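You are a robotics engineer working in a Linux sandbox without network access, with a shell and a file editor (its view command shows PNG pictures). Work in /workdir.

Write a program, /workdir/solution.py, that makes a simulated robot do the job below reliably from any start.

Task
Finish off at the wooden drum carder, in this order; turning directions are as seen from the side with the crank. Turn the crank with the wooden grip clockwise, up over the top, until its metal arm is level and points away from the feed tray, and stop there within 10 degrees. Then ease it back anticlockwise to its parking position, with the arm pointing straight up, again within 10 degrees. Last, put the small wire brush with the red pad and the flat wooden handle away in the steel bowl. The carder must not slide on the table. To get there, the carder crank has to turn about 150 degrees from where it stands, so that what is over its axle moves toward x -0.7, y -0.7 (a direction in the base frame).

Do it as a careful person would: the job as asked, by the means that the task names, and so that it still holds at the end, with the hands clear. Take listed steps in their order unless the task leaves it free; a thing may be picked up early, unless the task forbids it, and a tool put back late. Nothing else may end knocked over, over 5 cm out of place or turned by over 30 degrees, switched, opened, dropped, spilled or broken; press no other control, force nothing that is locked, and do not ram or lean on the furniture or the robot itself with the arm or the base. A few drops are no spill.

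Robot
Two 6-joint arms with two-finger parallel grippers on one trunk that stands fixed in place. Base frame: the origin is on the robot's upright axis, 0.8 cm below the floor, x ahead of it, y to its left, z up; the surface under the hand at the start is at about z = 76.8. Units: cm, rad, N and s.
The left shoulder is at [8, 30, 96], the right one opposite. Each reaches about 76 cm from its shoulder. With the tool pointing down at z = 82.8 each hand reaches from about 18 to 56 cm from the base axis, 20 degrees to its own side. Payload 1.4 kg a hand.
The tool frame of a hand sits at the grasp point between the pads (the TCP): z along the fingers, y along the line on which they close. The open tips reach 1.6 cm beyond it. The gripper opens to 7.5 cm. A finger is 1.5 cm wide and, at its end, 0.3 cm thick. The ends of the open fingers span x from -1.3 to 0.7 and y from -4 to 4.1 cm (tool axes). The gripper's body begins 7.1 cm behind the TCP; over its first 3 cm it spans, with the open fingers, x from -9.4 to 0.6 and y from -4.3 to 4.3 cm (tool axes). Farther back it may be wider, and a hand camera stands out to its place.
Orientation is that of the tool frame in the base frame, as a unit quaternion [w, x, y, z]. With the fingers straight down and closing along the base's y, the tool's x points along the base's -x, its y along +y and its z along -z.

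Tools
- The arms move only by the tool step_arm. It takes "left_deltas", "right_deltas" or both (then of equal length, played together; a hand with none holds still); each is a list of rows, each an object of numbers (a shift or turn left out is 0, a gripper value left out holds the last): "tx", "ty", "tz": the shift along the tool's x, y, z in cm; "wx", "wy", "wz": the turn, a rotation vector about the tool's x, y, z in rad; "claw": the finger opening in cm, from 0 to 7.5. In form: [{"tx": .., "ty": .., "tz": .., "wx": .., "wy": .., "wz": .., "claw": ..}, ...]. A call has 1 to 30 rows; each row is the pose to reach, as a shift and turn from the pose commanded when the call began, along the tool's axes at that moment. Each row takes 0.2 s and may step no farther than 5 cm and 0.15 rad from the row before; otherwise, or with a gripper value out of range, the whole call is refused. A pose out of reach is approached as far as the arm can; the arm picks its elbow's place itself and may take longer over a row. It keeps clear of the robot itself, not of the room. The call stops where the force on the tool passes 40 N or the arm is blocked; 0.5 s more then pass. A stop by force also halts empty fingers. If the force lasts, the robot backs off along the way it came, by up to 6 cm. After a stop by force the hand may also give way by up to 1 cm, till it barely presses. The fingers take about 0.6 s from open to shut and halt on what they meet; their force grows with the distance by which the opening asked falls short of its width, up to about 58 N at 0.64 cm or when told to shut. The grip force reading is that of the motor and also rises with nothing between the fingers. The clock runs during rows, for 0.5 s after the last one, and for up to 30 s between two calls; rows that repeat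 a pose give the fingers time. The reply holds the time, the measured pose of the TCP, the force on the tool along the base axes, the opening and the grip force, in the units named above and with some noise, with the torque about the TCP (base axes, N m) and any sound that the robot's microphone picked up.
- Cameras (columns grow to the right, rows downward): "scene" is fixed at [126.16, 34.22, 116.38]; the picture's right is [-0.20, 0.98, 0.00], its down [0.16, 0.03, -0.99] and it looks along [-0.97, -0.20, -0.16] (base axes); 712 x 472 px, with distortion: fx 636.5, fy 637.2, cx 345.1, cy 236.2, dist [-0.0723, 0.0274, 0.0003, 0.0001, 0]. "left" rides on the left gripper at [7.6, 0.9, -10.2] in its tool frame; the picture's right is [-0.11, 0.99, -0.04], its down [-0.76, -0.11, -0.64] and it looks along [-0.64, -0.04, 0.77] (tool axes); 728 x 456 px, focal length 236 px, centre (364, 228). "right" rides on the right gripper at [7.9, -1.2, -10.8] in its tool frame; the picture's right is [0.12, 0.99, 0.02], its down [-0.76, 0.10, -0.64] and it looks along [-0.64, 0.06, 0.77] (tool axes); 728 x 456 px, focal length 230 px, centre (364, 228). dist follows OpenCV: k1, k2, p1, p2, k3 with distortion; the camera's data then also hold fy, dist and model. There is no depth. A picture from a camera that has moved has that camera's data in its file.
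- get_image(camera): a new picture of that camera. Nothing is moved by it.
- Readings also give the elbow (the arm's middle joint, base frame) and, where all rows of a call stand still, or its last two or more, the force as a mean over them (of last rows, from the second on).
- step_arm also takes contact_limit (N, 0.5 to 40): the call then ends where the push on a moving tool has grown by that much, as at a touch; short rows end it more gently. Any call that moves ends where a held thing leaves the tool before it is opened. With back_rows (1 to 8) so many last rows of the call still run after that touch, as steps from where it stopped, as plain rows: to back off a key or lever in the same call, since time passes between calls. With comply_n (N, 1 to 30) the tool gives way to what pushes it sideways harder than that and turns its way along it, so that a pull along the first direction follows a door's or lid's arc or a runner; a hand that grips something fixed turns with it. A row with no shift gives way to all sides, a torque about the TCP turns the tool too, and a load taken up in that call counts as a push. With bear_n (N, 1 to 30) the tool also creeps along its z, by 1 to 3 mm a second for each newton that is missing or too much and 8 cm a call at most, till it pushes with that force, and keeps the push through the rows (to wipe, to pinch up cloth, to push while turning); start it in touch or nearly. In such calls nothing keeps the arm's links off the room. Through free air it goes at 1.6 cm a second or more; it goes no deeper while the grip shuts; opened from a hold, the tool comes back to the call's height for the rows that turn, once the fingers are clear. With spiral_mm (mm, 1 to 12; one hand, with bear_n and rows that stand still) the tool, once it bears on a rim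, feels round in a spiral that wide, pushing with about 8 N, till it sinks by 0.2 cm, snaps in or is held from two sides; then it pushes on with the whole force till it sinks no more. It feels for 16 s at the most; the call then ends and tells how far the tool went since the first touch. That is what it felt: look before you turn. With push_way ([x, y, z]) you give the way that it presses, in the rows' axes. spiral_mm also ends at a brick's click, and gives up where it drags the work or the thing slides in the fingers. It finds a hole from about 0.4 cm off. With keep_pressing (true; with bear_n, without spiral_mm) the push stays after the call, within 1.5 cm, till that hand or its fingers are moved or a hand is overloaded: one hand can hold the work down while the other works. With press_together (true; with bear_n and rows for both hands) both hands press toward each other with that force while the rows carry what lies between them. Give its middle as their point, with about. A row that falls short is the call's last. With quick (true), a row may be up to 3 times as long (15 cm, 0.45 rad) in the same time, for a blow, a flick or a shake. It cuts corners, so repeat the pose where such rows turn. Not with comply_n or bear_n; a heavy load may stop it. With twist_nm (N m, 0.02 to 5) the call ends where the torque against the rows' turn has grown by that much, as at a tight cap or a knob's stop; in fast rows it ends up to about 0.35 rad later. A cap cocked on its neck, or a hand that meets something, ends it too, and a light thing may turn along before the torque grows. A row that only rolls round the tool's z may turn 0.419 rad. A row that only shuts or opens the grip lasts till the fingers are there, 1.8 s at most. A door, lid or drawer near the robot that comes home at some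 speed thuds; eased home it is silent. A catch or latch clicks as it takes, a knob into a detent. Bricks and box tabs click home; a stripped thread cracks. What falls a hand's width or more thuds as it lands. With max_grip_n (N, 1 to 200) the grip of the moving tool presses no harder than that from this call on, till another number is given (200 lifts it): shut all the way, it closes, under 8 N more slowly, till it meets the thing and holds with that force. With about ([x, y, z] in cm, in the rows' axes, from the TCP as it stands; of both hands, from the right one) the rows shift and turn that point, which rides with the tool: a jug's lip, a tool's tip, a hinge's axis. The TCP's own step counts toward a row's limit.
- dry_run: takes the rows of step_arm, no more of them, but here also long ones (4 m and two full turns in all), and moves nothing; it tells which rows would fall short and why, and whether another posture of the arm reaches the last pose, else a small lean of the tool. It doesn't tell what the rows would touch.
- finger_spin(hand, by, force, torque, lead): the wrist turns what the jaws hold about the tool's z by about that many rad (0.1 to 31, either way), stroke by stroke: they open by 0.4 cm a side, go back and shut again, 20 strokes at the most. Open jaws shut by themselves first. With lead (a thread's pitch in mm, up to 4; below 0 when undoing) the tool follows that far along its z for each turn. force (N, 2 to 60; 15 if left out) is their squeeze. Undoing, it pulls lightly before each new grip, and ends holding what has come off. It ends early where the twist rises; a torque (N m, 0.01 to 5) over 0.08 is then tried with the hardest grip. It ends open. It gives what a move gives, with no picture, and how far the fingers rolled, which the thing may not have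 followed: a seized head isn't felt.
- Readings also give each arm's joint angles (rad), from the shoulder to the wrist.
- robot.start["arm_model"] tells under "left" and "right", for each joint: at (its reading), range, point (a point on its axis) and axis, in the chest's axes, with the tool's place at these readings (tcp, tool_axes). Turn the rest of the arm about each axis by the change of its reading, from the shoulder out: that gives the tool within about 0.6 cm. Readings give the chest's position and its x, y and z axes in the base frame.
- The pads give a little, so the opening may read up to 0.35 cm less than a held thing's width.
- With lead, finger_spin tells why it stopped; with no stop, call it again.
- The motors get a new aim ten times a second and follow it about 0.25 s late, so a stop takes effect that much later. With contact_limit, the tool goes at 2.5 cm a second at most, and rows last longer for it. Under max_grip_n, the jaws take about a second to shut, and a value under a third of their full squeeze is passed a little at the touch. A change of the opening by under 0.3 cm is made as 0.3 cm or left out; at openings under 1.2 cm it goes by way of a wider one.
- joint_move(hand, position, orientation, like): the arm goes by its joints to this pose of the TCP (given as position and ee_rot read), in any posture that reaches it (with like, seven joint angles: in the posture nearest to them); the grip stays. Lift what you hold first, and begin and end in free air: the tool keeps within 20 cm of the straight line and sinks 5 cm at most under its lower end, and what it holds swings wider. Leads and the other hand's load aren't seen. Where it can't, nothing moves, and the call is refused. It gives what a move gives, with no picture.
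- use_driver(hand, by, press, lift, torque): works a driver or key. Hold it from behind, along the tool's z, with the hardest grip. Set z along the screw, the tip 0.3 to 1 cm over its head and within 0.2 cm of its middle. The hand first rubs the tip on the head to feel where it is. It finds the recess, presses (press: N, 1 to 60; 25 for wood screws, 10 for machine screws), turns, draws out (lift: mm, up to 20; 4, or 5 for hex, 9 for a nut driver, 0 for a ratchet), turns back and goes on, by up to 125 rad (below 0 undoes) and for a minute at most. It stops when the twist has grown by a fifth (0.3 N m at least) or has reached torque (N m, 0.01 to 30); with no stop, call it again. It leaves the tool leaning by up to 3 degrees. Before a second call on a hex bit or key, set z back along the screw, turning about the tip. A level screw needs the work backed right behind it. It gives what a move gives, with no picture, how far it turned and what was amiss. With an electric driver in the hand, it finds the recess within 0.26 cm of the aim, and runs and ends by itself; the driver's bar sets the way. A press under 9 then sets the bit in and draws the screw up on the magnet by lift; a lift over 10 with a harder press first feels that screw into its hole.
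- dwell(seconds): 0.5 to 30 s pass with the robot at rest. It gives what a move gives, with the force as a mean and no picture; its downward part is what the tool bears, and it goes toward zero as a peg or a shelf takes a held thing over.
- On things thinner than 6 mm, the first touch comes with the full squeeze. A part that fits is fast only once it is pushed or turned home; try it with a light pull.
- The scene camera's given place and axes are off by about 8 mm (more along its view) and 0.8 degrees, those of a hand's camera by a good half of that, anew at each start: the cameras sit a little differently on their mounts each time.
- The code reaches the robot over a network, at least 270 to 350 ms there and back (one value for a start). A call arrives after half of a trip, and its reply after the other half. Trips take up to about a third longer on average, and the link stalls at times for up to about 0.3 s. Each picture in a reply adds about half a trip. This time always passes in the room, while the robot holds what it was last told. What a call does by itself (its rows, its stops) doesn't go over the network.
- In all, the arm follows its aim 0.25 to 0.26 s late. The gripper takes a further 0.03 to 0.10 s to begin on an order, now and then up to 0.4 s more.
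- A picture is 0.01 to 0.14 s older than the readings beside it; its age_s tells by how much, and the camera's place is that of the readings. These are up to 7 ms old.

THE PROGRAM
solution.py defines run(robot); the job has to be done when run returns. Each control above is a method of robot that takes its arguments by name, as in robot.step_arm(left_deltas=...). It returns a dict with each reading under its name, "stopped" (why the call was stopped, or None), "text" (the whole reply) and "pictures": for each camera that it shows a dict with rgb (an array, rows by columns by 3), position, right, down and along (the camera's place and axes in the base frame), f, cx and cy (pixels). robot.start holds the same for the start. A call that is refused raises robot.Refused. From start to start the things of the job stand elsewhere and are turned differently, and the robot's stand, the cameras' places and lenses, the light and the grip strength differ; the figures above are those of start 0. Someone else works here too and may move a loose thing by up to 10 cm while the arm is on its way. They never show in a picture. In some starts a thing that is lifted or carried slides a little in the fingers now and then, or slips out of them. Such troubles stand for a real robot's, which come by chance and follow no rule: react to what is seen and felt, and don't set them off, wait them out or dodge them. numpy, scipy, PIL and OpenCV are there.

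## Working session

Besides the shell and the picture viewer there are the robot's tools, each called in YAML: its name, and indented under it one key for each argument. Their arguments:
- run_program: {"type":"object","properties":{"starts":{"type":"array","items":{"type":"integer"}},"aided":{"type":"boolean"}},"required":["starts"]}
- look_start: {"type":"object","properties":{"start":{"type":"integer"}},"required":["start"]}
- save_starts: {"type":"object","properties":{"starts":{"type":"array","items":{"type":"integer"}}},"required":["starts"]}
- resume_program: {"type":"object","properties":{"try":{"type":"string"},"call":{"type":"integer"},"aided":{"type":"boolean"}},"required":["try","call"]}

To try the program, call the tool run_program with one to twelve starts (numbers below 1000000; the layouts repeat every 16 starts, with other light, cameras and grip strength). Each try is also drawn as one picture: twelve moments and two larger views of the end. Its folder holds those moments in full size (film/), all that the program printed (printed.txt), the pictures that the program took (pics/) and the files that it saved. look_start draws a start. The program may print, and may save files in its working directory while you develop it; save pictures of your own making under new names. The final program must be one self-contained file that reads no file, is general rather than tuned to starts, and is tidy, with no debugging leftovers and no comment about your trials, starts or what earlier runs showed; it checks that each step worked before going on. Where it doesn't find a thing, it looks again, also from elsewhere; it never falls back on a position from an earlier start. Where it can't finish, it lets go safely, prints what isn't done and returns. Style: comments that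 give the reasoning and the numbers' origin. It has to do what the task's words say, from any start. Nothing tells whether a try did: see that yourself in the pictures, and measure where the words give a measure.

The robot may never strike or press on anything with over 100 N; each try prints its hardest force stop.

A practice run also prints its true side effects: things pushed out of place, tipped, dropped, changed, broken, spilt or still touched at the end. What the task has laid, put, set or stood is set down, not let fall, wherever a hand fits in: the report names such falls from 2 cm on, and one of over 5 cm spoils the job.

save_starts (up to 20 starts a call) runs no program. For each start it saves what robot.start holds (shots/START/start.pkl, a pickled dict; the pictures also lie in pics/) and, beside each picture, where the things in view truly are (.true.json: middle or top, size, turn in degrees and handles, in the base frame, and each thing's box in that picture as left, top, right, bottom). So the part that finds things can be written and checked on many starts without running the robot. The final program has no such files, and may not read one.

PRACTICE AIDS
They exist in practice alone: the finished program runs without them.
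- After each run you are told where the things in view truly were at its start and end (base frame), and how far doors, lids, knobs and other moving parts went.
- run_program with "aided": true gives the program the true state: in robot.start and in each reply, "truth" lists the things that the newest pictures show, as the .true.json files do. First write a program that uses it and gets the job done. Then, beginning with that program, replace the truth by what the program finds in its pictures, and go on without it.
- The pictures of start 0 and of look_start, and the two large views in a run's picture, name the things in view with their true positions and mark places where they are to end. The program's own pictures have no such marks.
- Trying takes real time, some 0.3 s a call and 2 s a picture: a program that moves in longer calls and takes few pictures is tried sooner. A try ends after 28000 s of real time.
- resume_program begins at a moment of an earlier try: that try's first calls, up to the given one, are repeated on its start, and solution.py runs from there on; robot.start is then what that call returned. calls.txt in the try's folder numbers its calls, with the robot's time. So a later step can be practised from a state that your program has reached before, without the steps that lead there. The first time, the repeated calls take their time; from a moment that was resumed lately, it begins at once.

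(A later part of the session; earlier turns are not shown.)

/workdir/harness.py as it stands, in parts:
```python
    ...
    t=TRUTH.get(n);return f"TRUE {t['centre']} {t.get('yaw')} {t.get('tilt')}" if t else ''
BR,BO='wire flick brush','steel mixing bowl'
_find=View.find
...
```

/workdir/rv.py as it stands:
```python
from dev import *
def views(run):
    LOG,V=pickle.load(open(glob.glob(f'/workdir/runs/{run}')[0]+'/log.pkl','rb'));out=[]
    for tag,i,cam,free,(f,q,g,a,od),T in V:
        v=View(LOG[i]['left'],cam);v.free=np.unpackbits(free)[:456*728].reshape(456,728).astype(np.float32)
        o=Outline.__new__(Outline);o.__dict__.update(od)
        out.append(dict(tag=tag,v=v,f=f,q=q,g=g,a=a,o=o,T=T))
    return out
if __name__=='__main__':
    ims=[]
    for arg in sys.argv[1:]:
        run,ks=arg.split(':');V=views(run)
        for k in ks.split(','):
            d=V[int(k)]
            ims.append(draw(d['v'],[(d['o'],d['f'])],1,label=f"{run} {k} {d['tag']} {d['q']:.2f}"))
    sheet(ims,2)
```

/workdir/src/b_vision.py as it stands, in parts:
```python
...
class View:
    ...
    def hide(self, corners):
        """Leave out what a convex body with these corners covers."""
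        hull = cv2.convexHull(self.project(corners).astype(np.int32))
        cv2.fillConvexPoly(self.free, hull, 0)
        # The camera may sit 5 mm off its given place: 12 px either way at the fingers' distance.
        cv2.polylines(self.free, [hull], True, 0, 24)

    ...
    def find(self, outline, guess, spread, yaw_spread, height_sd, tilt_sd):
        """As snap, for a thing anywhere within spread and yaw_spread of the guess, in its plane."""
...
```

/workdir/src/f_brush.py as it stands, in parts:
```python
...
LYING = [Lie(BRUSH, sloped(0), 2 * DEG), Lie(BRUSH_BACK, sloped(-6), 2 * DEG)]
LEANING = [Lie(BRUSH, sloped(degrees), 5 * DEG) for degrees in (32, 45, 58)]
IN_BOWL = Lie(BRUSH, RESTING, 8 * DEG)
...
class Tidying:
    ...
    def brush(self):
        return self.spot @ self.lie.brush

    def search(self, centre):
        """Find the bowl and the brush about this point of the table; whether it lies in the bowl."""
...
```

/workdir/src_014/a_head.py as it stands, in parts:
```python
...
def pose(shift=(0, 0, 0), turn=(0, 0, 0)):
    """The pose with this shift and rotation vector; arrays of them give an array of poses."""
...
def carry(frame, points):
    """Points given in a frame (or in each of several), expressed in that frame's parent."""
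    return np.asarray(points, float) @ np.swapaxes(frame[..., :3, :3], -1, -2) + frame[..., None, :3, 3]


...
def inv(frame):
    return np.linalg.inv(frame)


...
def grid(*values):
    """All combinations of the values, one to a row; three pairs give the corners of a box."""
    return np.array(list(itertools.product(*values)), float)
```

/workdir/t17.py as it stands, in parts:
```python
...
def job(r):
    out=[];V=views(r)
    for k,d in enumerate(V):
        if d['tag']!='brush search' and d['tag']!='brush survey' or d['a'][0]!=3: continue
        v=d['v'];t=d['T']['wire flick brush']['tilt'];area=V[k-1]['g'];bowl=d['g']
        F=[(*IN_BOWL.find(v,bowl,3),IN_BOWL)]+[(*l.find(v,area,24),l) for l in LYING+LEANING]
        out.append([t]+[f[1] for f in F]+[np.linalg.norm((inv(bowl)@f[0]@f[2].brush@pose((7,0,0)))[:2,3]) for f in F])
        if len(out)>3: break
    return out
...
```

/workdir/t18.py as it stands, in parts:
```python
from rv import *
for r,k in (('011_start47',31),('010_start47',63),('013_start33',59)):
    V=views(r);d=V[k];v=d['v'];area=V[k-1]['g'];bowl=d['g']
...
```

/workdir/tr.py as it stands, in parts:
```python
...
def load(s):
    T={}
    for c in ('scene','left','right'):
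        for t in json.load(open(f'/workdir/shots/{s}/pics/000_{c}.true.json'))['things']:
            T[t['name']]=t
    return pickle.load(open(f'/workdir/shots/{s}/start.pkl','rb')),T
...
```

View /workdir/runs/015_start77/film.png

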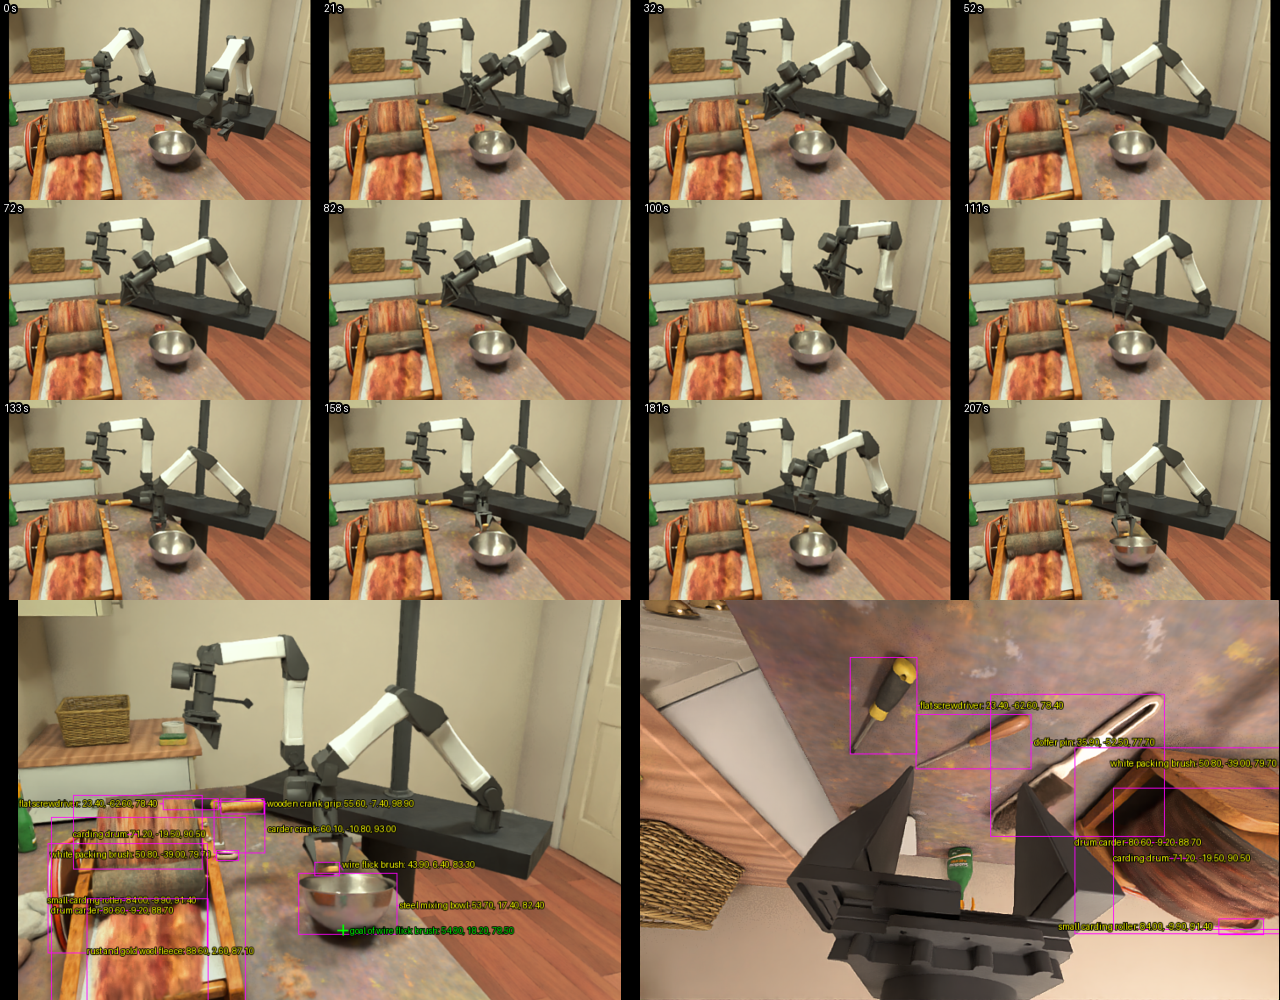

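```bash
cd /workdir && cat ed.py dev.py mk.sh && cat > t19.py <<'E'
from rv import *
from multiprocessing import Pool
BOXES=[((-15,-27,0),(43,0.5,17)),((-11,-25,0),(11,-2,25))]
def job(r):
    out=[];V=views(r);seen=set()
    carder=[d for d in V if d['tag'].startswith('carder')][-1]['g']
    for k,d in enumerate(V):
        if d['tag']!='brush search' and d['tag']!='brush survey' or d['a'][0]!=3: continue
        v=d['v'];T=d['T']['wire flick brush'];t=T['tilt'];area=V[k-1]['g'];bowl=d['g']
        key=tuple(v.camera[:3,3].round(0))+(round(t/10),)
        if key in seen: continue
        seen.add(key)
        for lo,hi in BOXES: v.hide(carry(carder,grid(*zip(lo,hi))))
        F=[(*IN_BOWL.find(v,bowl,3),IN_BOWL)]+[(*l.find(v,area,24),l) for l in LYING+LEANING]
        B=d['T']['steel mixing bowl']['centre']
        err=[np.linalg.norm((f[0]@f[2].brush@pose((0,0,1.35)))[:3,3]-T['centre']) for f in F]
        out.append((r,k,t,np.linalg.norm(np.subtract(B,T['centre'])[:2]),[f[1] for f in F],err,[np.linalg.norm((inv(bowl)@f[0]@f[2].brush@pose((7,0,0)))[:2,3]) for f in F]))
        if len(out)>4: break
    return out
R=[x[5:] for x in sorted(glob.glob('runs/01[1345]*'))]+['010_start47']
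A=sum(Pool(2).map(job,R),[]);pickle.dump(A,open('v/t19.pkl','wb'))
E
export OMP_NUM_THREADS=1; time python3 t19.py
```

```text
def sub(f,*pairs):
    s=open(f).read()
    for a,b in zip(pairs[::2],pairs[1::2]):
        if isinstance(a,tuple):
            i=s.index(a[0]);j=s.index(a[1],i);s=s[:i]+b+s[j:]
        else:
            assert s.count(a)==1,(s.count(a),a);s=s.replace(a,b)
    open(f,'w').write(s)
import glob,pickle,time,json,sys
from tr import load
exec(''.join(open(f).read() for f in sorted(glob.glob('/workdir/src/*.py'))))
np.set_printoptions(suppress=True,precision=2,linewidth=200)
def true_carder(T):
    c=T['carder crank'];yaw=np.arctan2(c['axis'][1],c['axis'][0])
    return pose(c['pivot'],(yaw+np.pi/2)*UP)@pose((0,-1.9,-13.5))
def true_thing(t): return pose([*t['centre'][:2],t['foot_top_z'][0]],t['yaw']*DEG*UP)
def mkview(r,l,side='left'):
    p=r['pictures'][side];v=View(p,camera_pose(p));v.rgb=p['rgb']
    tool=pose(l[side+'_position'],Rotation.from_quat(l[side+'_ee_rot'],scalar_first=True).as_rotvec())
    for b in gripper_bodies(l[side+'_grip_width']): v.hide(carry(tool,b),10)
    return v
def draw(v,items,k=2,crop=None,label=''):
    im=cv2.resize((np.clip(np.exp(v.log)-15,0,255)*(.6+.4*v.free[...,None])+(1-v.free[...,None])*[0,0,50]).astype(np.uint8)[...,::-1],None,fx=k,fy=k,interpolation=cv2.INTER_CUBIC)
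    P=[]
    for (o,f),col in zip(items,[(0,255,0),(255,255,0),(255,0,255),(255,0,0)]):
        px=(v.project(carry(f,o.points))+.5)*k;P.append(px)
        for x,y in np.clip(px,-9999,9999): cv2.circle(im,(int(x),int(y)),1,col,-1)
    if crop:
        P=np.clip(np.vstack(P),0,im.shape[1::-1]);c=(P.min(0)+P.max(0))/2;s=max(((P.max(0)-P.min(0))+40)/crop)
        M=np.array([[-s,0,c[0]+s*crop[0]/2],[0,-s,c[1]+s*crop[1]/2]])
        im=cv2.warpAffine(im,M,crop,flags=cv2.WARP_INVERSE_MAP|cv2.INTER_LINEAR)
    else: im=im[::-1,::-1].copy()
    cv2.putText(im,label,(3,13),0,.45,(0,255,255));return im
def sheet(ims,cols,f='/workdir/v/a.png'):
    ims=list(ims)
    while len(ims)%cols: ims.append(ims[0]*0)
    cv2.imwrite(f,np.vstack([np.hstack(ims[i:i+cols]) for i in range(0,len(ims),cols)]))
cat src/*.py harness.py > solution.py
real	2m48.218s
user	4m56.975s
sys	0m13.531s
```

```bash
cd /workdir && cat > t20.py <<'E'
import pickle,numpy as np
np.set_printoptions(precision=2,suppress=True,linewidth=200)
A=pickle.load(open('v/t19.pkl','rb'))
G={}
for a in A:
    r,k,t,d,q,e,p=a
    G.setdefault('in' if d<7.5 else 'flat' if t<10 else 'down' if t>160 else 'lean',[]).append(a)
for n,L in G.items():
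    q=np.array([a[4] for a in L]);e=np.array([a[5] for a in L])
    print(n,len(L),'min',q.min(0),'max',q.max(0),'falsemax',np.where(e>4,q,0).max(0),'best',np.bincount(q.argmax(1)))
    for a in L:
        b=np.argmax(a[4])
        if n=='lean' or a[5][b]>3.5 or a[4][b]<.66: print('   ',a[:3],round(a[3],1),np.array(a[4]),np.round(a[5]),np.round(a[6]))
E
python3 t20.py
```

```text
flat 29 min [0.14 0.75 0.61 0.45 0.37 0.36] max [0.32 0.9  0.87 0.69 0.64 0.66] falsemax [0.32 0.   0.   0.69 0.64 0.66] best [ 0 28  1]
in 23 min [0.66 0.41 0.42 0.61 0.6  0.46] max [0.89 0.66 0.65 0.89 0.89 0.84] falsemax [0.67 0.66 0.65 0.7  0.68 0.83] best [19  0  0  0  4]
    ('011_start39', 31, 37) 4.8 [0.77 0.42 0.44 0.74 0.74 0.69] [ 4. 16. 15.  4.  2.  4.] [ 1. 20. 20.  1.  1.  4.]
    ('011_start47', 31, 36) 4.6 [0.67 0.49 0.51 0.64 0.62 0.58] [ 5. 11. 11.  5.  4.  4.] [1. 2. 3. 0. 0. 0.]
    ('010_start47', 63, 37) 4.7 [0.66 0.46 0.53 0.61 0.6  0.48] [ 5. 11. 19.  5.  3.  3.] [ 1.  3. 27.  0.  1.  0.]
down 4 min [0.2  0.41 0.6  0.46 0.4  0.38] max [0.25 0.5  0.63 0.59 0.58 0.51] falsemax [0.25 0.   0.   0.59 0.58 0.51] best [0 0 4]
    ('013_start33', 27, 175) 38.0 [0.23 0.5  0.6  0.57 0.58 0.51] [43.  3.  3. 11. 12. 13.] [ 4. 34. 32. 34. 43. 42.]
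    ('013_start35', 23, 179) 44.3 [0.22 0.5  0.62 0.46 0.42 0.38] [42.  2.  2. 11. 17. 15.] [ 5. 52. 36. 46. 33. 34.]
    ('013_start35', 29, 179) 44.3 [0.25 0.48 0.63 0.48 0.4  0.42] [48.  3.  2. 17. 17. 15.] [ 4. 52. 36. 33. 33. 35.]
    ('013_start35', 59, 179) 44.3 [0.2  0.41 0.61 0.59 0.45 0.4 ] [42.  2.  2. 17. 20. 15.] [ 5. 51. 35. 33. 31. 34.]
lean 3 min [0.15 0.37 0.48 0.5  0.62 0.65] max [0.22 0.48 0.53 0.81 0.87 0.82] falsemax [0.22 0.48 0.53 0.5  0.   0.65] best [0 0 0 0 2 1]
    ('015_start76', 23, 37) 14.3 [0.22 0.44 0.48 0.76 0.77 0.65] [11. 12. 11.  2.  1.  5.] [ 3. 14. 16. 19. 19. 19.]
    ('015_start77', 23, 41) 13.5 [0.15 0.37 0.53 0.81 0.87 0.82] [ 9. 17. 12.  2.  1.  3.] [ 5. 18. 15. 18. 18. 19.]
    ('015_start79', 27, 43) 12.9 [0.15 0.48 0.53 0.5  0.62 0.66] [13. 16. 15. 12.  2.  4.] [ 6. 16. 16. 13. 17. 17.]
```

```bash
cd /workdir && python3 - <<'E'
import glob,re
for d in sorted(glob.glob('runs/0*')):
    try: L=[re.sub(r'  +',' ',l.strip()) for l in open(d+'/printed.txt') if l.strip()]
    except: continue
    out=[]
    for i,l in enumerate(L):
        if 'Backing' in l and ('slipped' in l or 'left the tool' in l):
            nxt=[x for x in L[i:] if re.search(r'brush (search|survey)',x)]
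            prev=[x for x in L[:i] if 'grip 0' in x]
            out.append((prev[-1].split('TRUE')[-1] if prev else '', nxt[0].split('TRUE')[-1] if nxt else ''))
    if out: print(d[5:],out)
E
ls runs | wc -l
```

```text
006_start5 [(' [33.3, -9.8, 77.1] -136.0 0', ' [34.0, -9.8, 77.1] -135.0 0'), (' [35.1, -10.3, 77.1] -134.0 0', ' [35.0, -9.9, 77.1] -133.0 0')]
007_start12 [(' [32.3, 2.1, 77.3] -128.0 0', ' [33.3, 2.5, 77.3] -125.0 0')]
007_start5 [(' [33.0, -9.8, 77.1] -137.0 0', ' [32.8, -9.3, 77.1] -139.0 0'), (' [33.3, -10.0, 77.1] -138.0 0', ' [33.6, -9.5, 77.1] -138.0 0'), (' [33.9, -9.9, 77.2] -137.0 1', ' [34.0, -9.5, 77.1] -137.0 0')]
008_start13 [(' [37.2, -1.9, 78.3] -146.0 1', ' [38.3, -1.6, 78.2] -147.0 0')]
010_start12 [(' [37.9, -2.2, 77.3] -130.0 0', ' [39.8, -1.7, 77.3] -125.0 0')]
010_start47 [(' [43.4, 2.9, 77.6] -123.0 4', ' [46.5, 2.6, 77.4] -114.0 0')]
012_start43 [(' [41.1, 7.8, 76.6] -125.0 0', ' [43.6, 14.7, 76.6] -80.0 0')]
014_start68 [(' [38.6, -3.6, 78.1] -135.0 0', ' [44.1, -3.3, 78.1] -112.0 0')]
015_start78 [(' [38.1, -5.6, 78.3] -149.0 0', ' [39.4, -5.4, 78.3] -147.0 0')]
016_start107 [('', ''), ('', '')]
016_start109 [('', '')]
82
```

```bash
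cd /workdir && python3 - <<'E'
import pickle,numpy as np
np.set_printoptions(precision=2,suppress=True,linewidth=200)
for r,k,t,d,q,e,p in pickle.load(open('v/t19.pkl','rb')):
    if d<7.5: print(r,np.array(q[:3]),np.round(p[:3]))
    elif t<10 and q[2]>q[1]-.04: print('flat',r,np.array(q[:3]),np.round(e[:3]))
E
```

```text
011_start13 [0.81 0.47 0.52] [0. 2. 1.]
011_start39 [0.77 0.42 0.44] [ 1. 20. 20.]
011_start46 [0.83 0.47 0.57] [ 0.  1. 21.]
011_start47 [0.67 0.49 0.51] [1. 2. 3.]
011_start50 [0.88 0.53 0.5 ] [0. 2. 1.]
011_start56 [0.89 0.66 0.65] [1. 1. 1.]
013_start33 [0.73 0.41 0.49] [1. 2. 1.]
013_start38 [0.78 0.43 0.48] [ 0.  2. 19.]
013_start42 [0.85 0.48 0.57] [ 0.  3. 19.]
flat 014_start64 [0.32 0.84 0.87] [25.  2.  2.]
014_start64 [0.88 0.55 0.59] [ 1.  4. 23.]
014_start65 [0.81 0.51 0.53] [0. 2. 1.]
014_start66 [0.89 0.57 0.59] [0. 1. 2.]
014_start67 [0.85 0.53 0.52] [ 0.  2. 19.]
014_start68 [0.81 0.51 0.5 ] [ 0.  2. 20.]
014_start69 [0.89 0.51 0.48] [ 0.  1. 21.]
014_start70 [0.75 0.44 0.45] [ 0.  3. 17.]
014_start71 [0.88 0.52 0.53] [ 0.  2. 21.]
014_start72 [0.82 0.49 0.49] [ 0.  3. 20.]
014_start73 [0.83 0.48 0.55] [ 0.  3. 20.]
014_start74 [0.82 0.44 0.48] [ 1.  2. 20.]
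014_start75 [0.74 0.44 0.42] [0. 2. 5.]
015_start78 [0.81 0.45 0.47] [ 0.  2. 19.]
010_start47 [0.66 0.46 0.53] [ 1.  3. 27.]
```

```bash
cd /workdir && mv src src_lean && cp -r src_014 src && cat src/*.py | cmp - solution.py && echo same && (python3 -m pyflakes solution.py 2>&1 | head); awk 'length>120' solution.py | wc -l; grep -n -i -E 'open\(|pickle|truth|trial|start [0-9]|debug' solution.py
```

```text
same
python3.13: No module named pyflakes
0
```

run_program:
  starts: [4816,20337,77778,131075,250004,314165,400006,512007,640008,777769,850010,999995]

```text
start 4816: the program ran to its end; ended at 187 s after 106 calls; force stops 0; side effects: none; picture: runs/017_start4816/film.png
truly, at the start (base frame, cm): carder crank middle [66.7, -0.7, 91.6], turned to -100.0 degrees (shut 0.0, open 360.0); wire flick brush middle [42.2, 8.6, 78.1], turned -148.0 degrees; steel mixing bowl middle [58.2, 26.3, 81.5], turned -148.0 degrees; doffer pin middle [33.0, -39.5, 77.7], turned 10.0 degrees; white packing brush middle [55.0, -29.8, 79.6], turned -60.0 degrees; flat screwdriver middle [26.7, -55.5, 78.4], turned 4.0 degrees; wooden crank grip middle [66.0, 6.9, 94.5], turned to -0.0 degrees (shut 0.0, open 360.0); carding drum middle [75.6, -11.8, 90.3], turned to -100.0 degrees (shut 0.0, open 360.0)
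truly, at the end (base frame, cm): carder crank middle [65.1, -2.4, 92.9], turned to -37.4 degrees (shut 0.0, open 360.0); wire flick brush middle [59.4, 30.6, 84.5], turned -105.0 degrees; steel mixing bowl middle [58.2, 26.3, 81.5], turned -148.0 degrees; doffer pin middle [33.0, -39.5, 77.7], turned 10.0 degrees; flat screwdriver middle [26.7, -55.5, 78.4], turned 4.0 degrees; wooden crank grip middle [60.8, 1.3, 98.8], turned to -64.9 degrees (shut 0.0, open 360.0); sponge middle [5.0, -76.0, 92.2]; white packing brush middle [55.0, -29.8, 79.6], turned -60.0 degrees
truly, parts that move: carder crank turns from 0 (shut) to 360 (open) degrees: -100 at the start, -100 to 49.1 on the way, -37.4 at the end; wooden crank grip turns from 0 (shut) to 360 (open) degrees: -0 at the start, -149.1 to -0 on the way, -64.9 at the end; carding drum turns from 0 (shut) to 360 (open) degrees: -100 at the start, -100 to 49.1 on the way, -37.4 at the end; small carding roller turns from 0 (shut) to 360 (open) degrees: 26.8 at the start, -13.2 to 26.8 on the way, 10 at the end; kitchen scale tare button slides from 0 (shut) to 2 (open) mm: -0 at the start, -0 to -0 on the way, -0 at the end
Done: turning the crank level.
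Done: parking the crank.
Done: putting the brush in the bowl.

start 20337: the program ran to its end; ended at 197 s after 111 calls; force stops 0; side effects: none; picture: runs/017_start20337/film.png
truly, at the start (base frame, cm): carder crank middle [57.6, -17.3, 91.0], turned to -100.0 degrees (shut 0.0, open 360.0); wire flick brush middle [34.2, -4.7, 77.5], turned -138.0 degrees; steel mixing bowl middle [52.2, 9.0, 80.9], turned -143.0 degrees; white packing brush middle [43.2, -42.9, 79.0], turned -43.0 degrees; carding drum middle [65.3, -29.3, 89.7], turned to -100.0 degrees (shut 0.0, open 360.0); doffer pin middle [33.0, -53.3, 77.1], turned -21.0 degrees; wooden crank grip middle [57.7, -9.6, 93.9], turned to -0.0 degrees (shut 0.0, open 360.0); idler pulley middle [67.3, -46.0, 89.7], turned to 95.9 degrees (shut 0.0, open 360.0); drum carder middle [76.3, -20.8, 88.0], turned -139.0 degrees; small carding roller middle [79.6, -22.2, 90.7], turned to 26.8 degrees (shut 0.0, open 360.0)
truly, at the end (base frame, cm): carder crank middle [55.9, -18.8, 92.3], turned to -38.6 degrees (shut 0.0, open 360.0); wire flick brush middle [55.5, 12.4, 84.0], turned -135.0 degrees; steel mixing bowl middle [52.2, 8.9, 80.9], turned -142.0 degrees; doffer pin middle [33.0, -53.3, 77.1], turned -21.0 degrees; white packing brush middle [43.2, -42.9, 79.0], turned -43.0 degrees; wooden crank grip middle [52.0, -14.6, 98.2], turned to -62.1 degrees (shut 0.0, open 360.0); flat screwdriver middle [6.1, -62.5, 77.6], turned -35.0 degrees; idler pulley middle [67.3, -46.0, 89.7], turned to 37.0 degrees (shut 0.0, open 360.0); carding drum middle [65.3, -29.3, 89.8], turned to -38.6 degrees (shut 0.0, open 360.0)
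truly, parts that move: carder crank turns from 0 (shut) to 360 (open) degrees: -100 at the start, -100 to 48.1 on the way, -38.6 at the end; carding drum turns from 0 (shut) to 360 (open) degrees: -100 at the start, -100 to 48.1 on the way, -38.6 at the end; wooden crank grip turns from 0 (shut) to 360 (open) degrees: -0 at the start, -147 to -0 on the way, -62.1 at the end; idler pulley turns from 0 (shut) to 360 (open) degrees: 95.9 at the start, -46.2 to 95.9 on the way, 37 at the end; small carding roller turns from 0 (shut) to 360 (open) degrees: 26.8 at the start, -12.9 to 26.8 on the way, 10.3 at the end
Done: turning the crank level.
Done: parking the crank.
Done: putting the brush in the bowl.

start 77778: the program ran to its end; ended at 208 s after 117 calls; force stops 0; side effects: none; picture: runs/017_start77778/film.png
truly, at the start (base frame, cm): carder crank middle [67.7, -11.3, 90.7], turned to -100.0 degrees (shut 0.0, open 360.0); wire flick brush middle [43.0, 1.4, 77.3], turned -119.0 degrees; steel mixing bowl middle [60.6, 14.6, 80.6], turned -155.0 degrees; doffer pin middle [38.7, -45.4, 76.8], turned 0.0 degrees; white packing brush middle [54.3, -38.6, 78.7], turned -70.0 degrees; carding drum middle [75.5, -23.2, 89.4], turned to -100.0 degrees (shut 0.0, open 360.0); wooden crank grip middle [67.8, -3.6, 93.7], turned to -0.0 degrees (shut 0.0, open 360.0); flat screwdriver middle [15.2, -62.2, 77.6], turned -117.0 degrees
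truly, at the end (base frame, cm): carder crank middle [66.0, -12.8, 92.0], turned to -38.2 degrees (shut 0.0, open 360.0); wire flick brush middle [60.6, 10.0, 83.7], turned 90.0 degrees; steel mixing bowl middle [60.5, 14.7, 80.6], turned -156.0 degrees; doffer pin middle [38.7, -45.4, 76.8], turned 0.0 degrees; flat screwdriver middle [15.2, -62.2, 77.6], turned -117.0 degrees; wooden crank grip middle [62.1, -8.7, 97.9], turned to -65.4 degrees (shut 0.0, open 360.0); white packing brush middle [54.3, -38.6, 78.7], turned -70.0 degrees; sponge middle [-0.8, -80.5, 91.4]
truly, parts that move: carder crank turns from 0 (shut) to 360 (open) degrees: -100 at the start, -100.4 to 48.4 on the way, -38.2 at the end; carding drum turns from 0 (shut) to 360 (open) degrees: -100 at the start, -100.4 to 48.4 on the way, -38.2 at the end; wooden crank grip turns from 0 (shut) to 360 (open) degrees: -0 at the start, -149.9 to -0 on the way, -65.4 at the end; small carding roller turns from 0 (shut) to 360 (open) degrees: 26.8 at the start, -13 to 26.9 on the way, 10.2 at the end
Done: turning the crank level.
Done: parking the crank.
Done: putting the brush in the bowl.

start 131075: the program ran to its end; ended at 189 s after 104 calls; force stops 0; side effects: none; picture: runs/017_start131075/film.png
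truly, at the start (base frame, cm): carder crank middle [58.7, -11.9, 91.3], turned to -100.0 degrees (shut 0.0, open 360.0); wire flick brush middle [33.7, -2.2, 77.8], turned -122.0 degrees; steel mixing bowl middle [48.3, 14.3, 81.2], turned -145.0 degrees; white packing brush middle [46.9, -39.8, 79.2], turned -28.0 degrees; doffer pin middle [30.3, -48.7, 77.4], turned -2.0 degrees; carding drum middle [67.9, -22.7, 89.9], turned to -100.0 degrees (shut 0.0, open 360.0); wooden crank grip middle [57.7, -4.3, 94.2], turned to -0.0 degrees (shut 0.0, open 360.0); drum carder middle [77.7, -12.8, 88.2], turned -131.0 degrees; small carding roller middle [81.1, -13.7, 91.0], turned to 26.8 degrees (shut 0.0, open 360.0)
truly, at the end (base frame, cm): carder crank middle [57.1, -13.7, 92.5], turned to -37.8 degrees (shut 0.0, open 360.0); wire flick brush middle [51.0, 18.2, 84.3], turned -120.0 degrees; steel mixing bowl middle [48.3, 14.2, 81.2], turned -146.0 degrees; doffer pin middle [30.3, -48.7, 77.4], turned -2.0 degrees; flat screwdriver middle [19.7, -69.7, 78.0], turned -1.0 degrees; white packing brush middle [46.9, -39.8, 79.2], turned -28.0 degrees; wooden crank grip middle [52.7, -10.1, 98.5], turned to -65.7 degrees (shut 0.0, open 360.0)
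truly, parts that move: carder crank turns from 0 (shut) to 360 (open) degrees: -100 at the start, -100.3 to 49.5 on the way, -37.8 at the end; carding drum turns from 0 (shut) to 360 (open) degrees: -100 at the start, -100.3 to 49.5 on the way, -37.8 at the end; wooden crank grip turns from 0 (shut) to 360 (open) degrees: -0 at the start, -151.2 to -0 on the way, -65.7 at the end; small carding roller turns from 0 (shut) to 360 (open) degrees: 26.8 at the start, -13.3 to 26.9 on the way, 10.2 at the end
Done: turning the crank level.
Done: parking the crank.
Done: putting the brush in the bowl.

start 250004: the program ran to its end; ended at 194 s after 113 calls; force stops 0; side effects: none; picture: runs/017_start250004/film.png
truly, at the start (base frame, cm): carder crank middle [62.2, -13.4, 91.6], turned to -100.0 degrees (shut 0.0, open 360.0); wire flick brush middle [38.3, -3.3, 78.1], turned -134.0 degrees; steel mixing bowl middle [55.3, 13.1, 81.5], turned -141.0 degrees; doffer pin middle [38.5, -48.8, 77.7], turned -31.0 degrees; white packing brush middle [49.0, -40.8, 79.5], turned -58.0 degrees; carding drum middle [70.8, -24.7, 90.3], turned to -100.0 degrees (shut 0.0, open 360.0); wooden crank grip middle [61.7, -5.7, 94.5], turned to -0.0 degrees (shut 0.0, open 360.0); idler pulley middle [74.1, -41.2, 90.3], turned to 95.9 degrees (shut 0.0, open 360.0); drum carder middle [81.1, -15.4, 88.5], turned -134.0 degrees
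truly, at the end (base frame, cm): carder crank middle [60.6, -15.1, 92.9], turned to -37.5 degrees (shut 0.0, open 360.0); wire flick brush middle [57.5, 16.9, 84.6], turned -120.0 degrees; steel mixing bowl middle [55.1, 12.9, 81.5], turned -136.0 degrees; doffer pin middle [38.5, -48.8, 77.7], turned -31.0 degrees; flat screwdriver middle [15.8, -60.7, 78.3], turned -48.0 degrees; white packing brush middle [49.0, -40.8, 79.5], turned -58.0 degrees; wooden crank grip middle [56.3, -11.3, 98.8], turned to -63.6 degrees (shut 0.0, open 360.0)
truly, parts that move: carder crank turns from 0 (shut) to 360 (open) degrees: -100 at the start, -100.5 to 49.8 on the way, -37.5 at the end; carding drum turns from 0 (shut) to 360 (open) degrees: -100 at the start, -100.5 to 49.8 on the way, -37.5 at the end; wooden crank grip turns from 0 (shut) to 360 (open) degrees: -0 at the start, -150.5 to -0 on the way, -63.6 at the end; idler pulley turns from 0 (shut) to 360 (open) degrees: 95.9 at the start, -47.7 to 96.4 on the way, 36 at the end; small carding roller turns from 0 (shut) to 360 (open) degrees: 26.8 at the start, -13.4 to 27 on the way, 10.1 at the end
Done: turning the crank level.
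Done: parking the crank.
Done: putting the brush in the bowl.

start 314165: the program ran to its end; ended at 185 s after 111 calls; force stops 0; side effects: none; picture: runs/017_start314165/film.png
truly, at the start (base frame, cm): carder crank middle [56.5, -21.4, 90.6], turned to -100.0 degrees (shut 0.0, open 360.0); wire flick brush middle [33.1, -9.3, 77.1], turned -137.0 degrees; steel mixing bowl middle [51.8, 5.2, 80.5], turned -154.0 degrees; white packing brush middle [39.9, -47.7, 78.5], turned -49.0 degrees; carding drum middle [63.8, -33.6, 89.3], turned to -100.0 degrees (shut 0.0, open 360.0); wooden crank grip middle [56.9, -13.8, 93.5], turned to -0.0 degrees (shut 0.0, open 360.0); idler pulley middle [65.2, -50.4, 89.3], turned to 95.9 degrees (shut 0.0, open 360.0); doffer pin middle [27.7, -61.5, 76.6], turned -32.0 degrees; drum carder middle [75.1, -25.5, 87.5], turned -141.0 degrees; small carding roller middle [78.3, -27.0, 90.3], turned to 26.8 degrees (shut 0.0, open 360.0); flat screwdriver middle [9.9, -62.3, 77.3], turned -107.0 degrees
truly, at the end (base frame, cm): carder crank middle [54.7, -22.9, 91.9], turned to -38.2 degrees (shut 0.0, open 360.0); wire flick brush middle [55.0, 8.4, 83.5], turned -136.0 degrees; steel mixing bowl middle [51.7, 5.1, 80.5], turned -151.0 degrees; doffer pin middle [27.7, -61.5, 76.6], turned -32.0 degrees; white packing brush middle [39.9, -47.7, 78.5], turned -49.0 degrees; flat screwdriver middle [9.9, -62.3, 77.3], turned -107.0 degrees; wooden crank grip middle [51.0, -18.6, 97.8], turned to -64.2 degrees (shut 0.0, open 360.0); carding drum middle [63.7, -33.6, 89.4], turned to -38.2 degrees (shut 0.0, open 360.0)
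truly, parts that move: carder crank turns from 0 (shut) to 360 (open) degrees: -100 at the start, -100.7 to 49.1 on the way, -38.2 at the end; carding drum turns from 0 (shut) to 360 (open) degrees: -100 at the start, -100.7 to 49.1 on the way, -38.2 at the end; wooden crank grip turns from 0 (shut) to 360 (open) degrees: -0 at the start, -150.3 to -0 on the way, -64.2 at the end; idler pulley turns from 0 (shut) to 360 (open) degrees: 95.9 at the start, -47.1 to 96.6 on the way, 36.7 at the end; small carding roller turns from 0 (shut) to 360 (open) degrees: 26.8 at the start, -13.2 to 27 on the way, 10.3 at the end
Done: turning the crank level.
Done: parking the crank.
Done: putting the brush in the bowl.

start 400006: the program ran to its end; ended at 209 s after 118 calls; force stops 0; side effects: none; picture: runs/017_start400006/film.png
truly, at the start (base frame, cm): carder crank middle [62.9, -10.4, 90.6], turned to -100.0 degrees (shut 0.0, open 360.0); wire flick brush middle [39.7, 0.9, 77.1], turned -133.0 degrees; steel mixing bowl middle [56.3, 17.3, 80.5], turned -150.0 degrees; white packing brush middle [47.2, -37.9, 78.6], turned -85.0 degrees; doffer pin middle [28.3, -43.4, 76.6], turned -73.0 degrees; carding drum middle [70.6, -22.4, 89.3], turned to -100.0 degrees (shut 0.0, open 360.0); idler pulley middle [72.5, -39.1, 89.3], turned to 95.9 degrees (shut 0.0, open 360.0); wooden crank grip middle [63.1, -2.8, 93.5], turned to -0.0 degrees (shut 0.0, open 360.0); flat screwdriver middle [11.7, -52.7, 77.3], turned -38.0 degrees
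truly, at the end (base frame, cm): carder crank middle [61.2, -11.9, 91.9], turned to -39.3 degrees (shut 0.0, open 360.0); wire flick brush middle [58.6, 21.4, 83.6], turned -121.0 degrees; steel mixing bowl middle [56.2, 17.2, 80.5], turned -148.0 degrees; doffer pin middle [28.3, -43.4, 76.6], turned -73.0 degrees; flat screwdriver middle [11.7, -52.7, 77.3], turned -38.0 degrees; white packing brush middle [47.2, -37.9, 78.6], turned -85.0 degrees; wooden crank grip middle [57.5, -7.7, 97.8], turned to -62.8 degrees (shut 0.0, open 360.0); kitchen scale tare button middle [28.6, -83.2, 77.7], slid to -0.0 (shut 0.0, open 0.2)
truly, parts that move: carder crank turns from 0 (shut) to 360 (open) degrees: -100 at the start, -100 to 49.4 on the way, -39.3 at the end; carding drum turns from 0 (shut) to 360 (open) degrees: -100 at the start, -100 to 49.4 on the way, -39.3 at the end; idler pulley turns from 0 (shut) to 360 (open) degrees: 95.9 at the start, -47.4 to 95.9 on the way, 37.7 at the end; wooden crank grip turns from 0 (shut) to 360 (open) degrees: -0 at the start, -149.9 to -0 on the way, -62.8 at the end; small carding roller turns from 0 (shut) to 360 (open) degrees: 26.8 at the start, -13.3 to 26.8 on the way, 10.5 at the end; kitchen scale tare button slides from 0 (shut) to 2 (open) mm: -0 at the start, -0 to -0 on the way, -0 at the end
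Done: turning the crank level.
Done: parking the crank.
Done: putting the brush in the bowl.

start 512007: the program ran to its end; ended at 259 s after 144 calls; force stops 0; side effects: none; picture: runs/017_start512007/film.png
truly, at the start (base frame, cm): carder crank middle [65.7, -13.6, 90.5], turned to -100.0 degrees (shut 0.0, open 360.0); wire flick brush middle [41.3, 0.5, 77.0], turned -131.0 degrees; steel mixing bowl middle [60.5, 13.7, 80.4], turned -130.0 degrees; white packing brush middle [50.8, -39.0, 78.4], turned -39.0 degrees; carding drum middle [73.0, -25.8, 89.2], turned to -100.0 degrees (shut 0.0, open 360.0); wooden crank grip middle [66.1, -6.0, 93.4], turned to -0.0 degrees (shut 0.0, open 360.0); flat screwdriver middle [12.8, -56.1, 77.1], turned -119.0 degrees
truly, at the end (base frame, cm): carder crank middle [63.9, -15.1, 91.8], turned to -38.3 degrees (shut 0.0, open 360.0); wire flick brush middle [62.9, 17.6, 83.4], turned -121.0 degrees; steel mixing bowl middle [60.5, 13.6, 80.4], turned -129.0 degrees; doffer pin middle [28.4, -49.1, 76.6], turned -111.0 degrees; flat screwdriver middle [12.8, -56.1, 77.1], turned -119.0 degrees; wooden crank grip middle [60.2, -10.8, 97.7], turned to -64.1 degrees (shut 0.0, open 360.0); white packing brush middle [50.8, -39.0, 78.4], turned -39.0 degrees
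truly, parts that move: carder crank turns from 0 (shut) to 360 (open) degrees: -100 at the start, -100.5 to 49.1 on the way, -38.3 at the end; carding drum turns from 0 (shut) to 360 (open) degrees: -100 at the start, -100.5 to 49.1 on the way, -38.3 at the end; wooden crank grip turns from 0 (shut) to 360 (open) degrees: -0 at the start, -150.4 to -0 on the way, -64.1 at the end; small carding roller turns from 0 (shut) to 360 (open) degrees: 26.8 at the start, -13.2 to 27 on the way, 10.3 at the end
Done: turning the crank level.
Done: parking the crank.
Backing off: the hand has no room to lay the brush in the bowl.
Done: putting the brush in the bowl.

start 640008: the program ran to its end; ended at 195 s after 108 calls; force stops 0; side effects: none; picture: runs/017_start640008/film.png
truly, at the start (base frame, cm): carder crank middle [58.2, -26.5, 90.5], turned to -100.0 degrees (shut 0.0, open 360.0); wire flick brush middle [34.4, -14.0, 77.1], turned -136.0 degrees; steel mixing bowl middle [51.6, 1.0, 80.4], turned -149.0 degrees; wooden crank grip middle [58.6, -18.8, 93.5], turned to -0.0 degrees (shut 0.0, open 360.0); carding drum middle [65.5, -38.7, 89.2], turned to -100.0 degrees (shut 0.0, open 360.0); white packing brush middle [42.8, -52.4, 78.5], turned -42.0 degrees; doffer pin middle [20.7, -57.2, 76.7], turned -55.0 degrees; drum carder middle [76.8, -30.6, 87.5], turned -141.0 degrees; idler pulley middle [66.9, -55.5, 89.2], turned to 95.9 degrees (shut 0.0, open 360.0); small carding roller middle [80.0, -32.1, 90.3], turned to 26.8 degrees (shut 0.0, open 360.0); belt tension pulley middle [77.5, -46.8, 80.4], turned to 142.4 degrees (shut 0.0, open 360.0)
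truly, at the end (base frame, cm): carder crank middle [56.4, -27.9, 91.8], turned to -38.4 degrees (shut 0.0, open 360.0); wire flick brush middle [54.9, 4.2, 83.5], turned -135.0 degrees; steel mixing bowl middle [51.7, 0.9, 80.4], turned -147.0 degrees; doffer pin middle [20.7, -57.2, 76.7], turned -55.0 degrees; white packing brush middle [42.8, -52.4, 78.5], turned -42.0 degrees; wooden crank grip middle [52.7, -23.6, 97.7], turned to -63.3 degrees (shut 0.0, open 360.0); flat screwdriver middle [4.9, -72.4, 77.3], turned -87.0 degrees; carding drum middle [65.4, -38.7, 89.3], turned to -38.4 degrees (shut 0.0, open 360.0); idler pulley middle [66.9, -55.5, 89.2], turned to 36.8 degrees (shut 0.0, open 360.0)
truly, parts that move: carder crank turns from 0 (shut) to 360 (open) degrees: -100 at the start, -100.1 to 49.4 on the way, -38.4 at the end; wooden crank grip turns from 0 (shut) to 360 (open) degrees: -0 at the start, -149.8 to -0 on the way, -63.3 at the end; carding drum turns from 0 (shut) to 360 (open) degrees: -100 at the start, -100.1 to 49.4 on the way, -38.4 at the end; idler pulley turns from 0 (shut) to 360 (open) degrees: 95.9 at the start, -47.3 to 96 on the way, 36.8 at the end; small carding roller turns from 0 (shut) to 360 (open) degrees: 26.8 at the start, -13.2 to 26.8 on the way, 10.3 at the end; belt tension pulley turns from 0 (shut) to 360 (open) degrees: 142.4 at the start, -70.3 to 142.5 on the way, 54.7 at the end
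Done: turning the crank level.
Done: parking the crank.
Done: putting the brush in the bowl.

start 777769: the program ran to its end; ended at 309 s after 175 calls; force stops 0; side effects: none; picture: runs/017_start777769/film.png
truly, at the start (base frame, cm): carder crank middle [63.9, -8.7, 91.5], turned to -100.0 degrees (shut 0.0, open 360.0); wire flick brush middle [39.4, -0.2, 78.0], turned -121.0 degrees; steel mixing bowl middle [54.8, 16.5, 81.4], turned -121.0 degrees; doffer pin middle [34.5, -45.0, 77.5], turned -32.0 degrees; white packing brush middle [52.0, -36.5, 79.5], turned -38.0 degrees; carding drum middle [73.0, -19.6, 90.2], turned to -100.0 degrees (shut 0.0, open 360.0); flat screwdriver middle [19.7, -57.2, 78.3], turned -17.0 degrees; wooden crank grip middle [63.0, -1.1, 94.4], turned to -0.0 degrees (shut 0.0, open 360.0)
truly, at the end (base frame, cm): carder crank middle [62.3, -10.5, 92.8], turned to -38.5 degrees (shut 0.0, open 360.0); wire flick brush middle [57.3, 20.8, 83.5], turned -119.0 degrees; steel mixing bowl middle [54.7, 16.4, 81.4], turned -120.0 degrees; doffer pin middle [34.5, -45.0, 77.5], turned -32.0 degrees; flat screwdriver middle [19.7, -57.2, 78.3], turned -17.0 degrees; wooden crank grip middle [58.0, -6.8, 98.7], turned to -63.8 degrees (shut 0.0, open 360.0); white packing brush middle [52.0, -36.5, 79.5], turned -38.0 degrees
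truly, parts that move: carder crank turns from 0 (shut) to 360 (open) degrees: -100 at the start, -100.7 to 49.8 on the way, -38.5 at the end; carding drum turns from 0 (shut) to 360 (open) degrees: -100 at the start, -100.7 to 49.8 on the way, -38.5 at the end; wooden crank grip turns from 0 (shut) to 360 (open) degrees: -0 at the start, -150.9 to -0 on the way, -63.8 at the end; small carding roller turns from 0 (shut) to 360 (open) degrees: 26.8 at the start, -13.4 to 27 on the way, 10.3 at the end
Done: turning the crank level.
Done: parking the crank.
Backing off: the left arm was stopped (stopped in row 6 (left hand): the held thing left the tool; the commanded pose is now the measured one).
Backing off: the left arm was stopped (stopped in row 12 (left hand): the held thing left the tool; the commanded pose is now the measured one).
Done: putting the brush in the bowl.

start 850010: the program ran to its end; ended at 190 s after 104 calls; force stops 0; side effects: none; picture: runs/017_start850010/film.png
truly, at the start (base frame, cm): carder crank middle [60.7, -13.1, 90.6], turned to -100.0 degrees (shut 0.0, open 360.0); wire flick brush middle [35.8, -4.8, 77.2], turned -128.0 degrees; steel mixing bowl middle [51.2, 11.8, 80.5], turned -148.0 degrees; white packing brush middle [50.9, -42.4, 78.6], turned -19.0 degrees; doffer pin middle [41.1, -57.4, 76.8], turned -1.0 degrees; carding drum middle [70.1, -23.8, 89.3], turned to -100.0 degrees (shut 0.0, open 360.0); wooden crank grip middle [59.7, -5.5, 93.6], turned to -0.0 degrees (shut 0.0, open 360.0); idler pulley middle [74.6, -40.0, 89.4], turned to 95.9 degrees (shut 0.0, open 360.0); drum carder middle [79.8, -13.8, 87.6], turned -130.0 degrees
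truly, at the end (base frame, cm): carder crank middle [59.3, -14.8, 91.9], turned to -38.5 degrees (shut 0.0, open 360.0); wire flick brush middle [53.5, 16.0, 83.7], turned -121.0 degrees; steel mixing bowl middle [51.2, 11.8, 80.5], turned -148.0 degrees; doffer pin middle [41.1, -57.4, 76.8], turned -1.0 degrees; wooden crank grip middle [54.8, -11.3, 97.9], turned to -63.4 degrees (shut 0.0, open 360.0); flat screwdriver middle [16.8, -73.4, 77.3], turned -80.0 degrees; white packing brush middle [50.9, -42.4, 78.6], turned -19.0 degrees
truly, parts that move: carder crank turns from 0 (shut) to 360 (open) degrees: -100 at the start, -100 to 49.1 on the way, -38.5 at the end; carding drum turns from 0 (shut) to 360 (open) degrees: -100 at the start, -100 to 49.1 on the way, -38.5 at the end; wooden crank grip turns from 0 (shut) to 360 (open) degrees: -0 at the start, -149.4 to -0 on the way, -63.4 at the end; idler pulley turns from 0 (shut) to 360 (open) degrees: 95.9 at the start, -47.1 to 95.9 on the way, 36.9 at the end; small carding roller turns from 0 (shut) to 360 (open) degrees: 26.8 at the start, -13.2 to 26.8 on the way, 10.3 at the end
Done: turning the crank level.
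Done: parking the crank.
Done: putting the brush in the bowl.

start 999995: the program ran to its end; ended at 185 s after 104 calls; force stops 0; side effects: none; picture: runs/017_start999995/film.png
truly, at the start (base frame, cm): carder crank middle [64.7, 2.0, 90.0], turned to -100.0 degrees (shut 0.0, open 360.0); wire flick brush middle [39.8, 9.1, 76.6], turned -125.0 degrees; steel mixing bowl middle [53.6, 27.5, 79.9], turned -138.0 degrees; doffer pin middle [40.9, -33.1, 76.1], turned -43.0 degrees; white packing brush middle [55.3, -26.9, 78.0], turned -37.0 degrees; wooden crank grip middle [63.5, 9.6, 93.0], turned to -0.0 degrees (shut 0.0, open 360.0); flat screwdriver middle [23.8, -58.8, 76.8], turned -10.0 degrees; idler pulley middle [79.3, -24.6, 88.7], turned to 95.9 degrees (shut 0.0, open 360.0); carding drum middle [74.4, -8.4, 88.7], turned to -100.0 degrees (shut 0.0, open 360.0)
truly, at the end (base frame, cm): carder crank middle [63.3, 0.2, 91.3], turned to -38.3 degrees (shut 0.0, open 360.0); wire flick brush middle [54.9, 31.9, 83.0], turned -105.0 degrees; steel mixing bowl middle [53.6, 27.4, 79.9], turned -137.0 degrees; flat screwdriver middle [23.8, -58.8, 76.8], turned -10.0 degrees; doffer pin middle [40.9, -33.1, 76.1], turned -43.0 degrees; wooden crank grip middle [58.8, 3.6, 97.2], turned to -63.7 degrees (shut 0.0, open 360.0); sponge middle [8.5, -77.6, 90.6]; kitchen scale tare button middle [43.8, -75.8, 77.1], slid to -0.0 (shut 0.0, open 0.2); white packing brush middle [55.3, -26.9, 78.0], turned -37.0 degrees
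truly, parts that move: carder crank turns from 0 (shut) to 360 (open) degrees: -100 at the start, -100.3 to 49.5 on the way, -38.3 at the end; wooden crank grip turns from 0 (shut) to 360 (open) degrees: -0 at the start, -150.2 to -0 on the way, -63.7 at the end; idler pulley turns from 0 (shut) to 360 (open) degrees: 95.9 at the start, -47.4 to 96.2 on the way, 36.7 at the end; carding drum turns from 0 (shut) to 360 (open) degrees: -100 at the start, -100.3 to 49.5 on the way, -38.3 at the end; small carding roller turns from 0 (shut) to 360 (open) degrees: 26.8 at the start, -13.3 to 26.9 on the way, 10.3 at the end; kitchen scale tare button slides from 0 (shut) to 2 (open) mm: -0 at the start, -0 to -0 on the way, -0 at the end
Done: turning the crank level.
Done: parking the crank.
Done: putting the brush in the bowl.
```

View /workdir/runs/017_start777769/film.png

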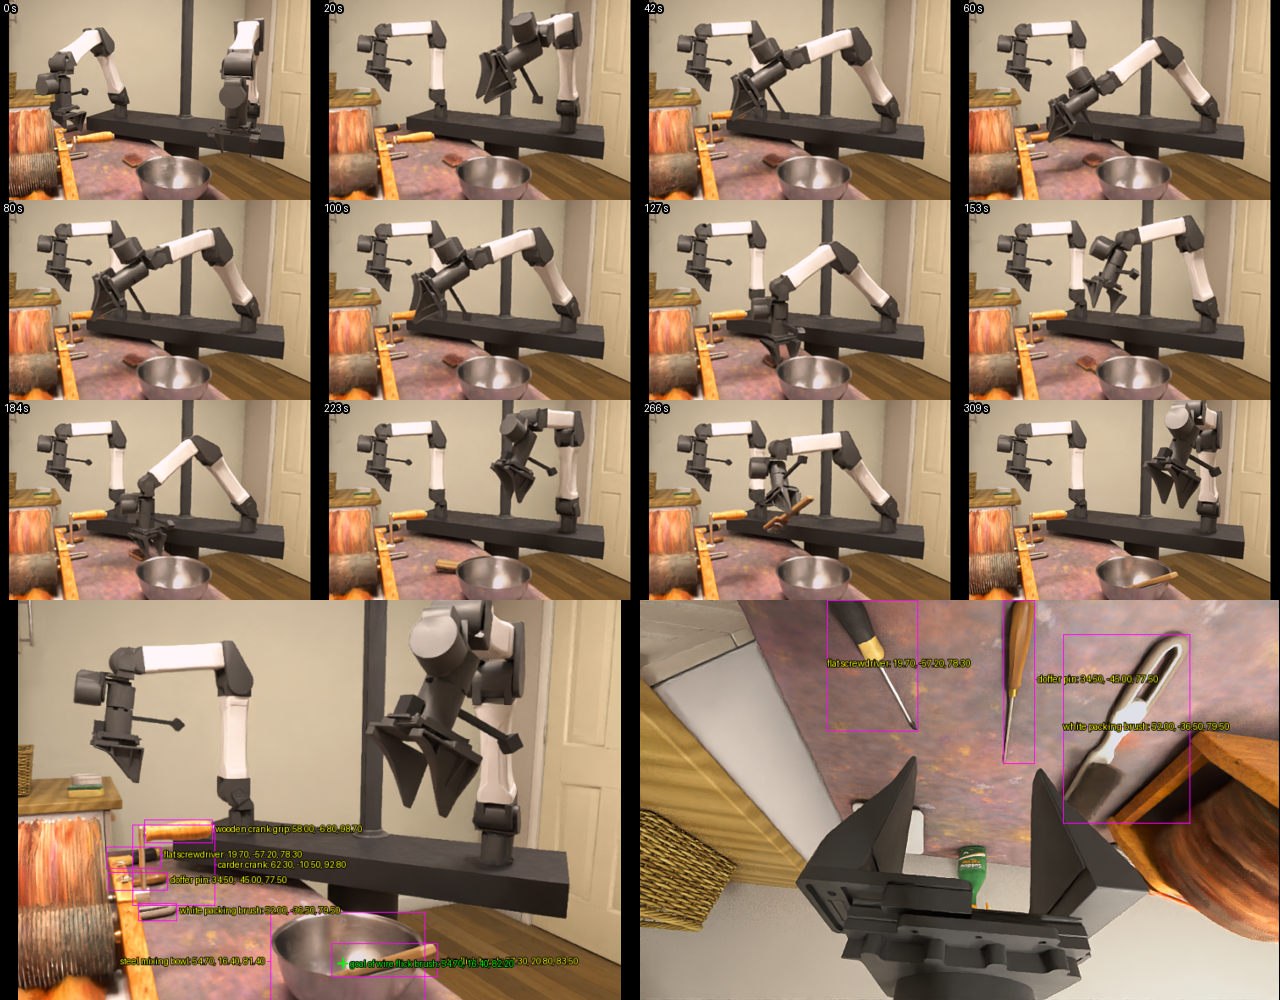

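```bash
cd /workdir && python3 - <<'E'
import glob,cv2,numpy as np
rows=[]
for s,n in ((777769,16),(512007,12)):
    F=sorted(glob.glob(f'runs/017_start{s}/pics/*left.png'))
    print(s,len(F))
    F=F[-n:] if s==777769 else F[-14:-2]
    ims=[]
    for f in F:
        im=cv2.resize(cv2.imread(f),(364,228))[::-1,::-1].copy();cv2.putText(im,f'{s} '+f.split('/')[-1],(3,14),0,.45,(0,255,255));ims.append(im)
    rows+=[np.hstack(ims[i:i+4]) for i in range(0,n,4)]
cv2.imwrite('v/a.png',np.vstack(rows))
E
```

```text
777769 31
512007 25
```

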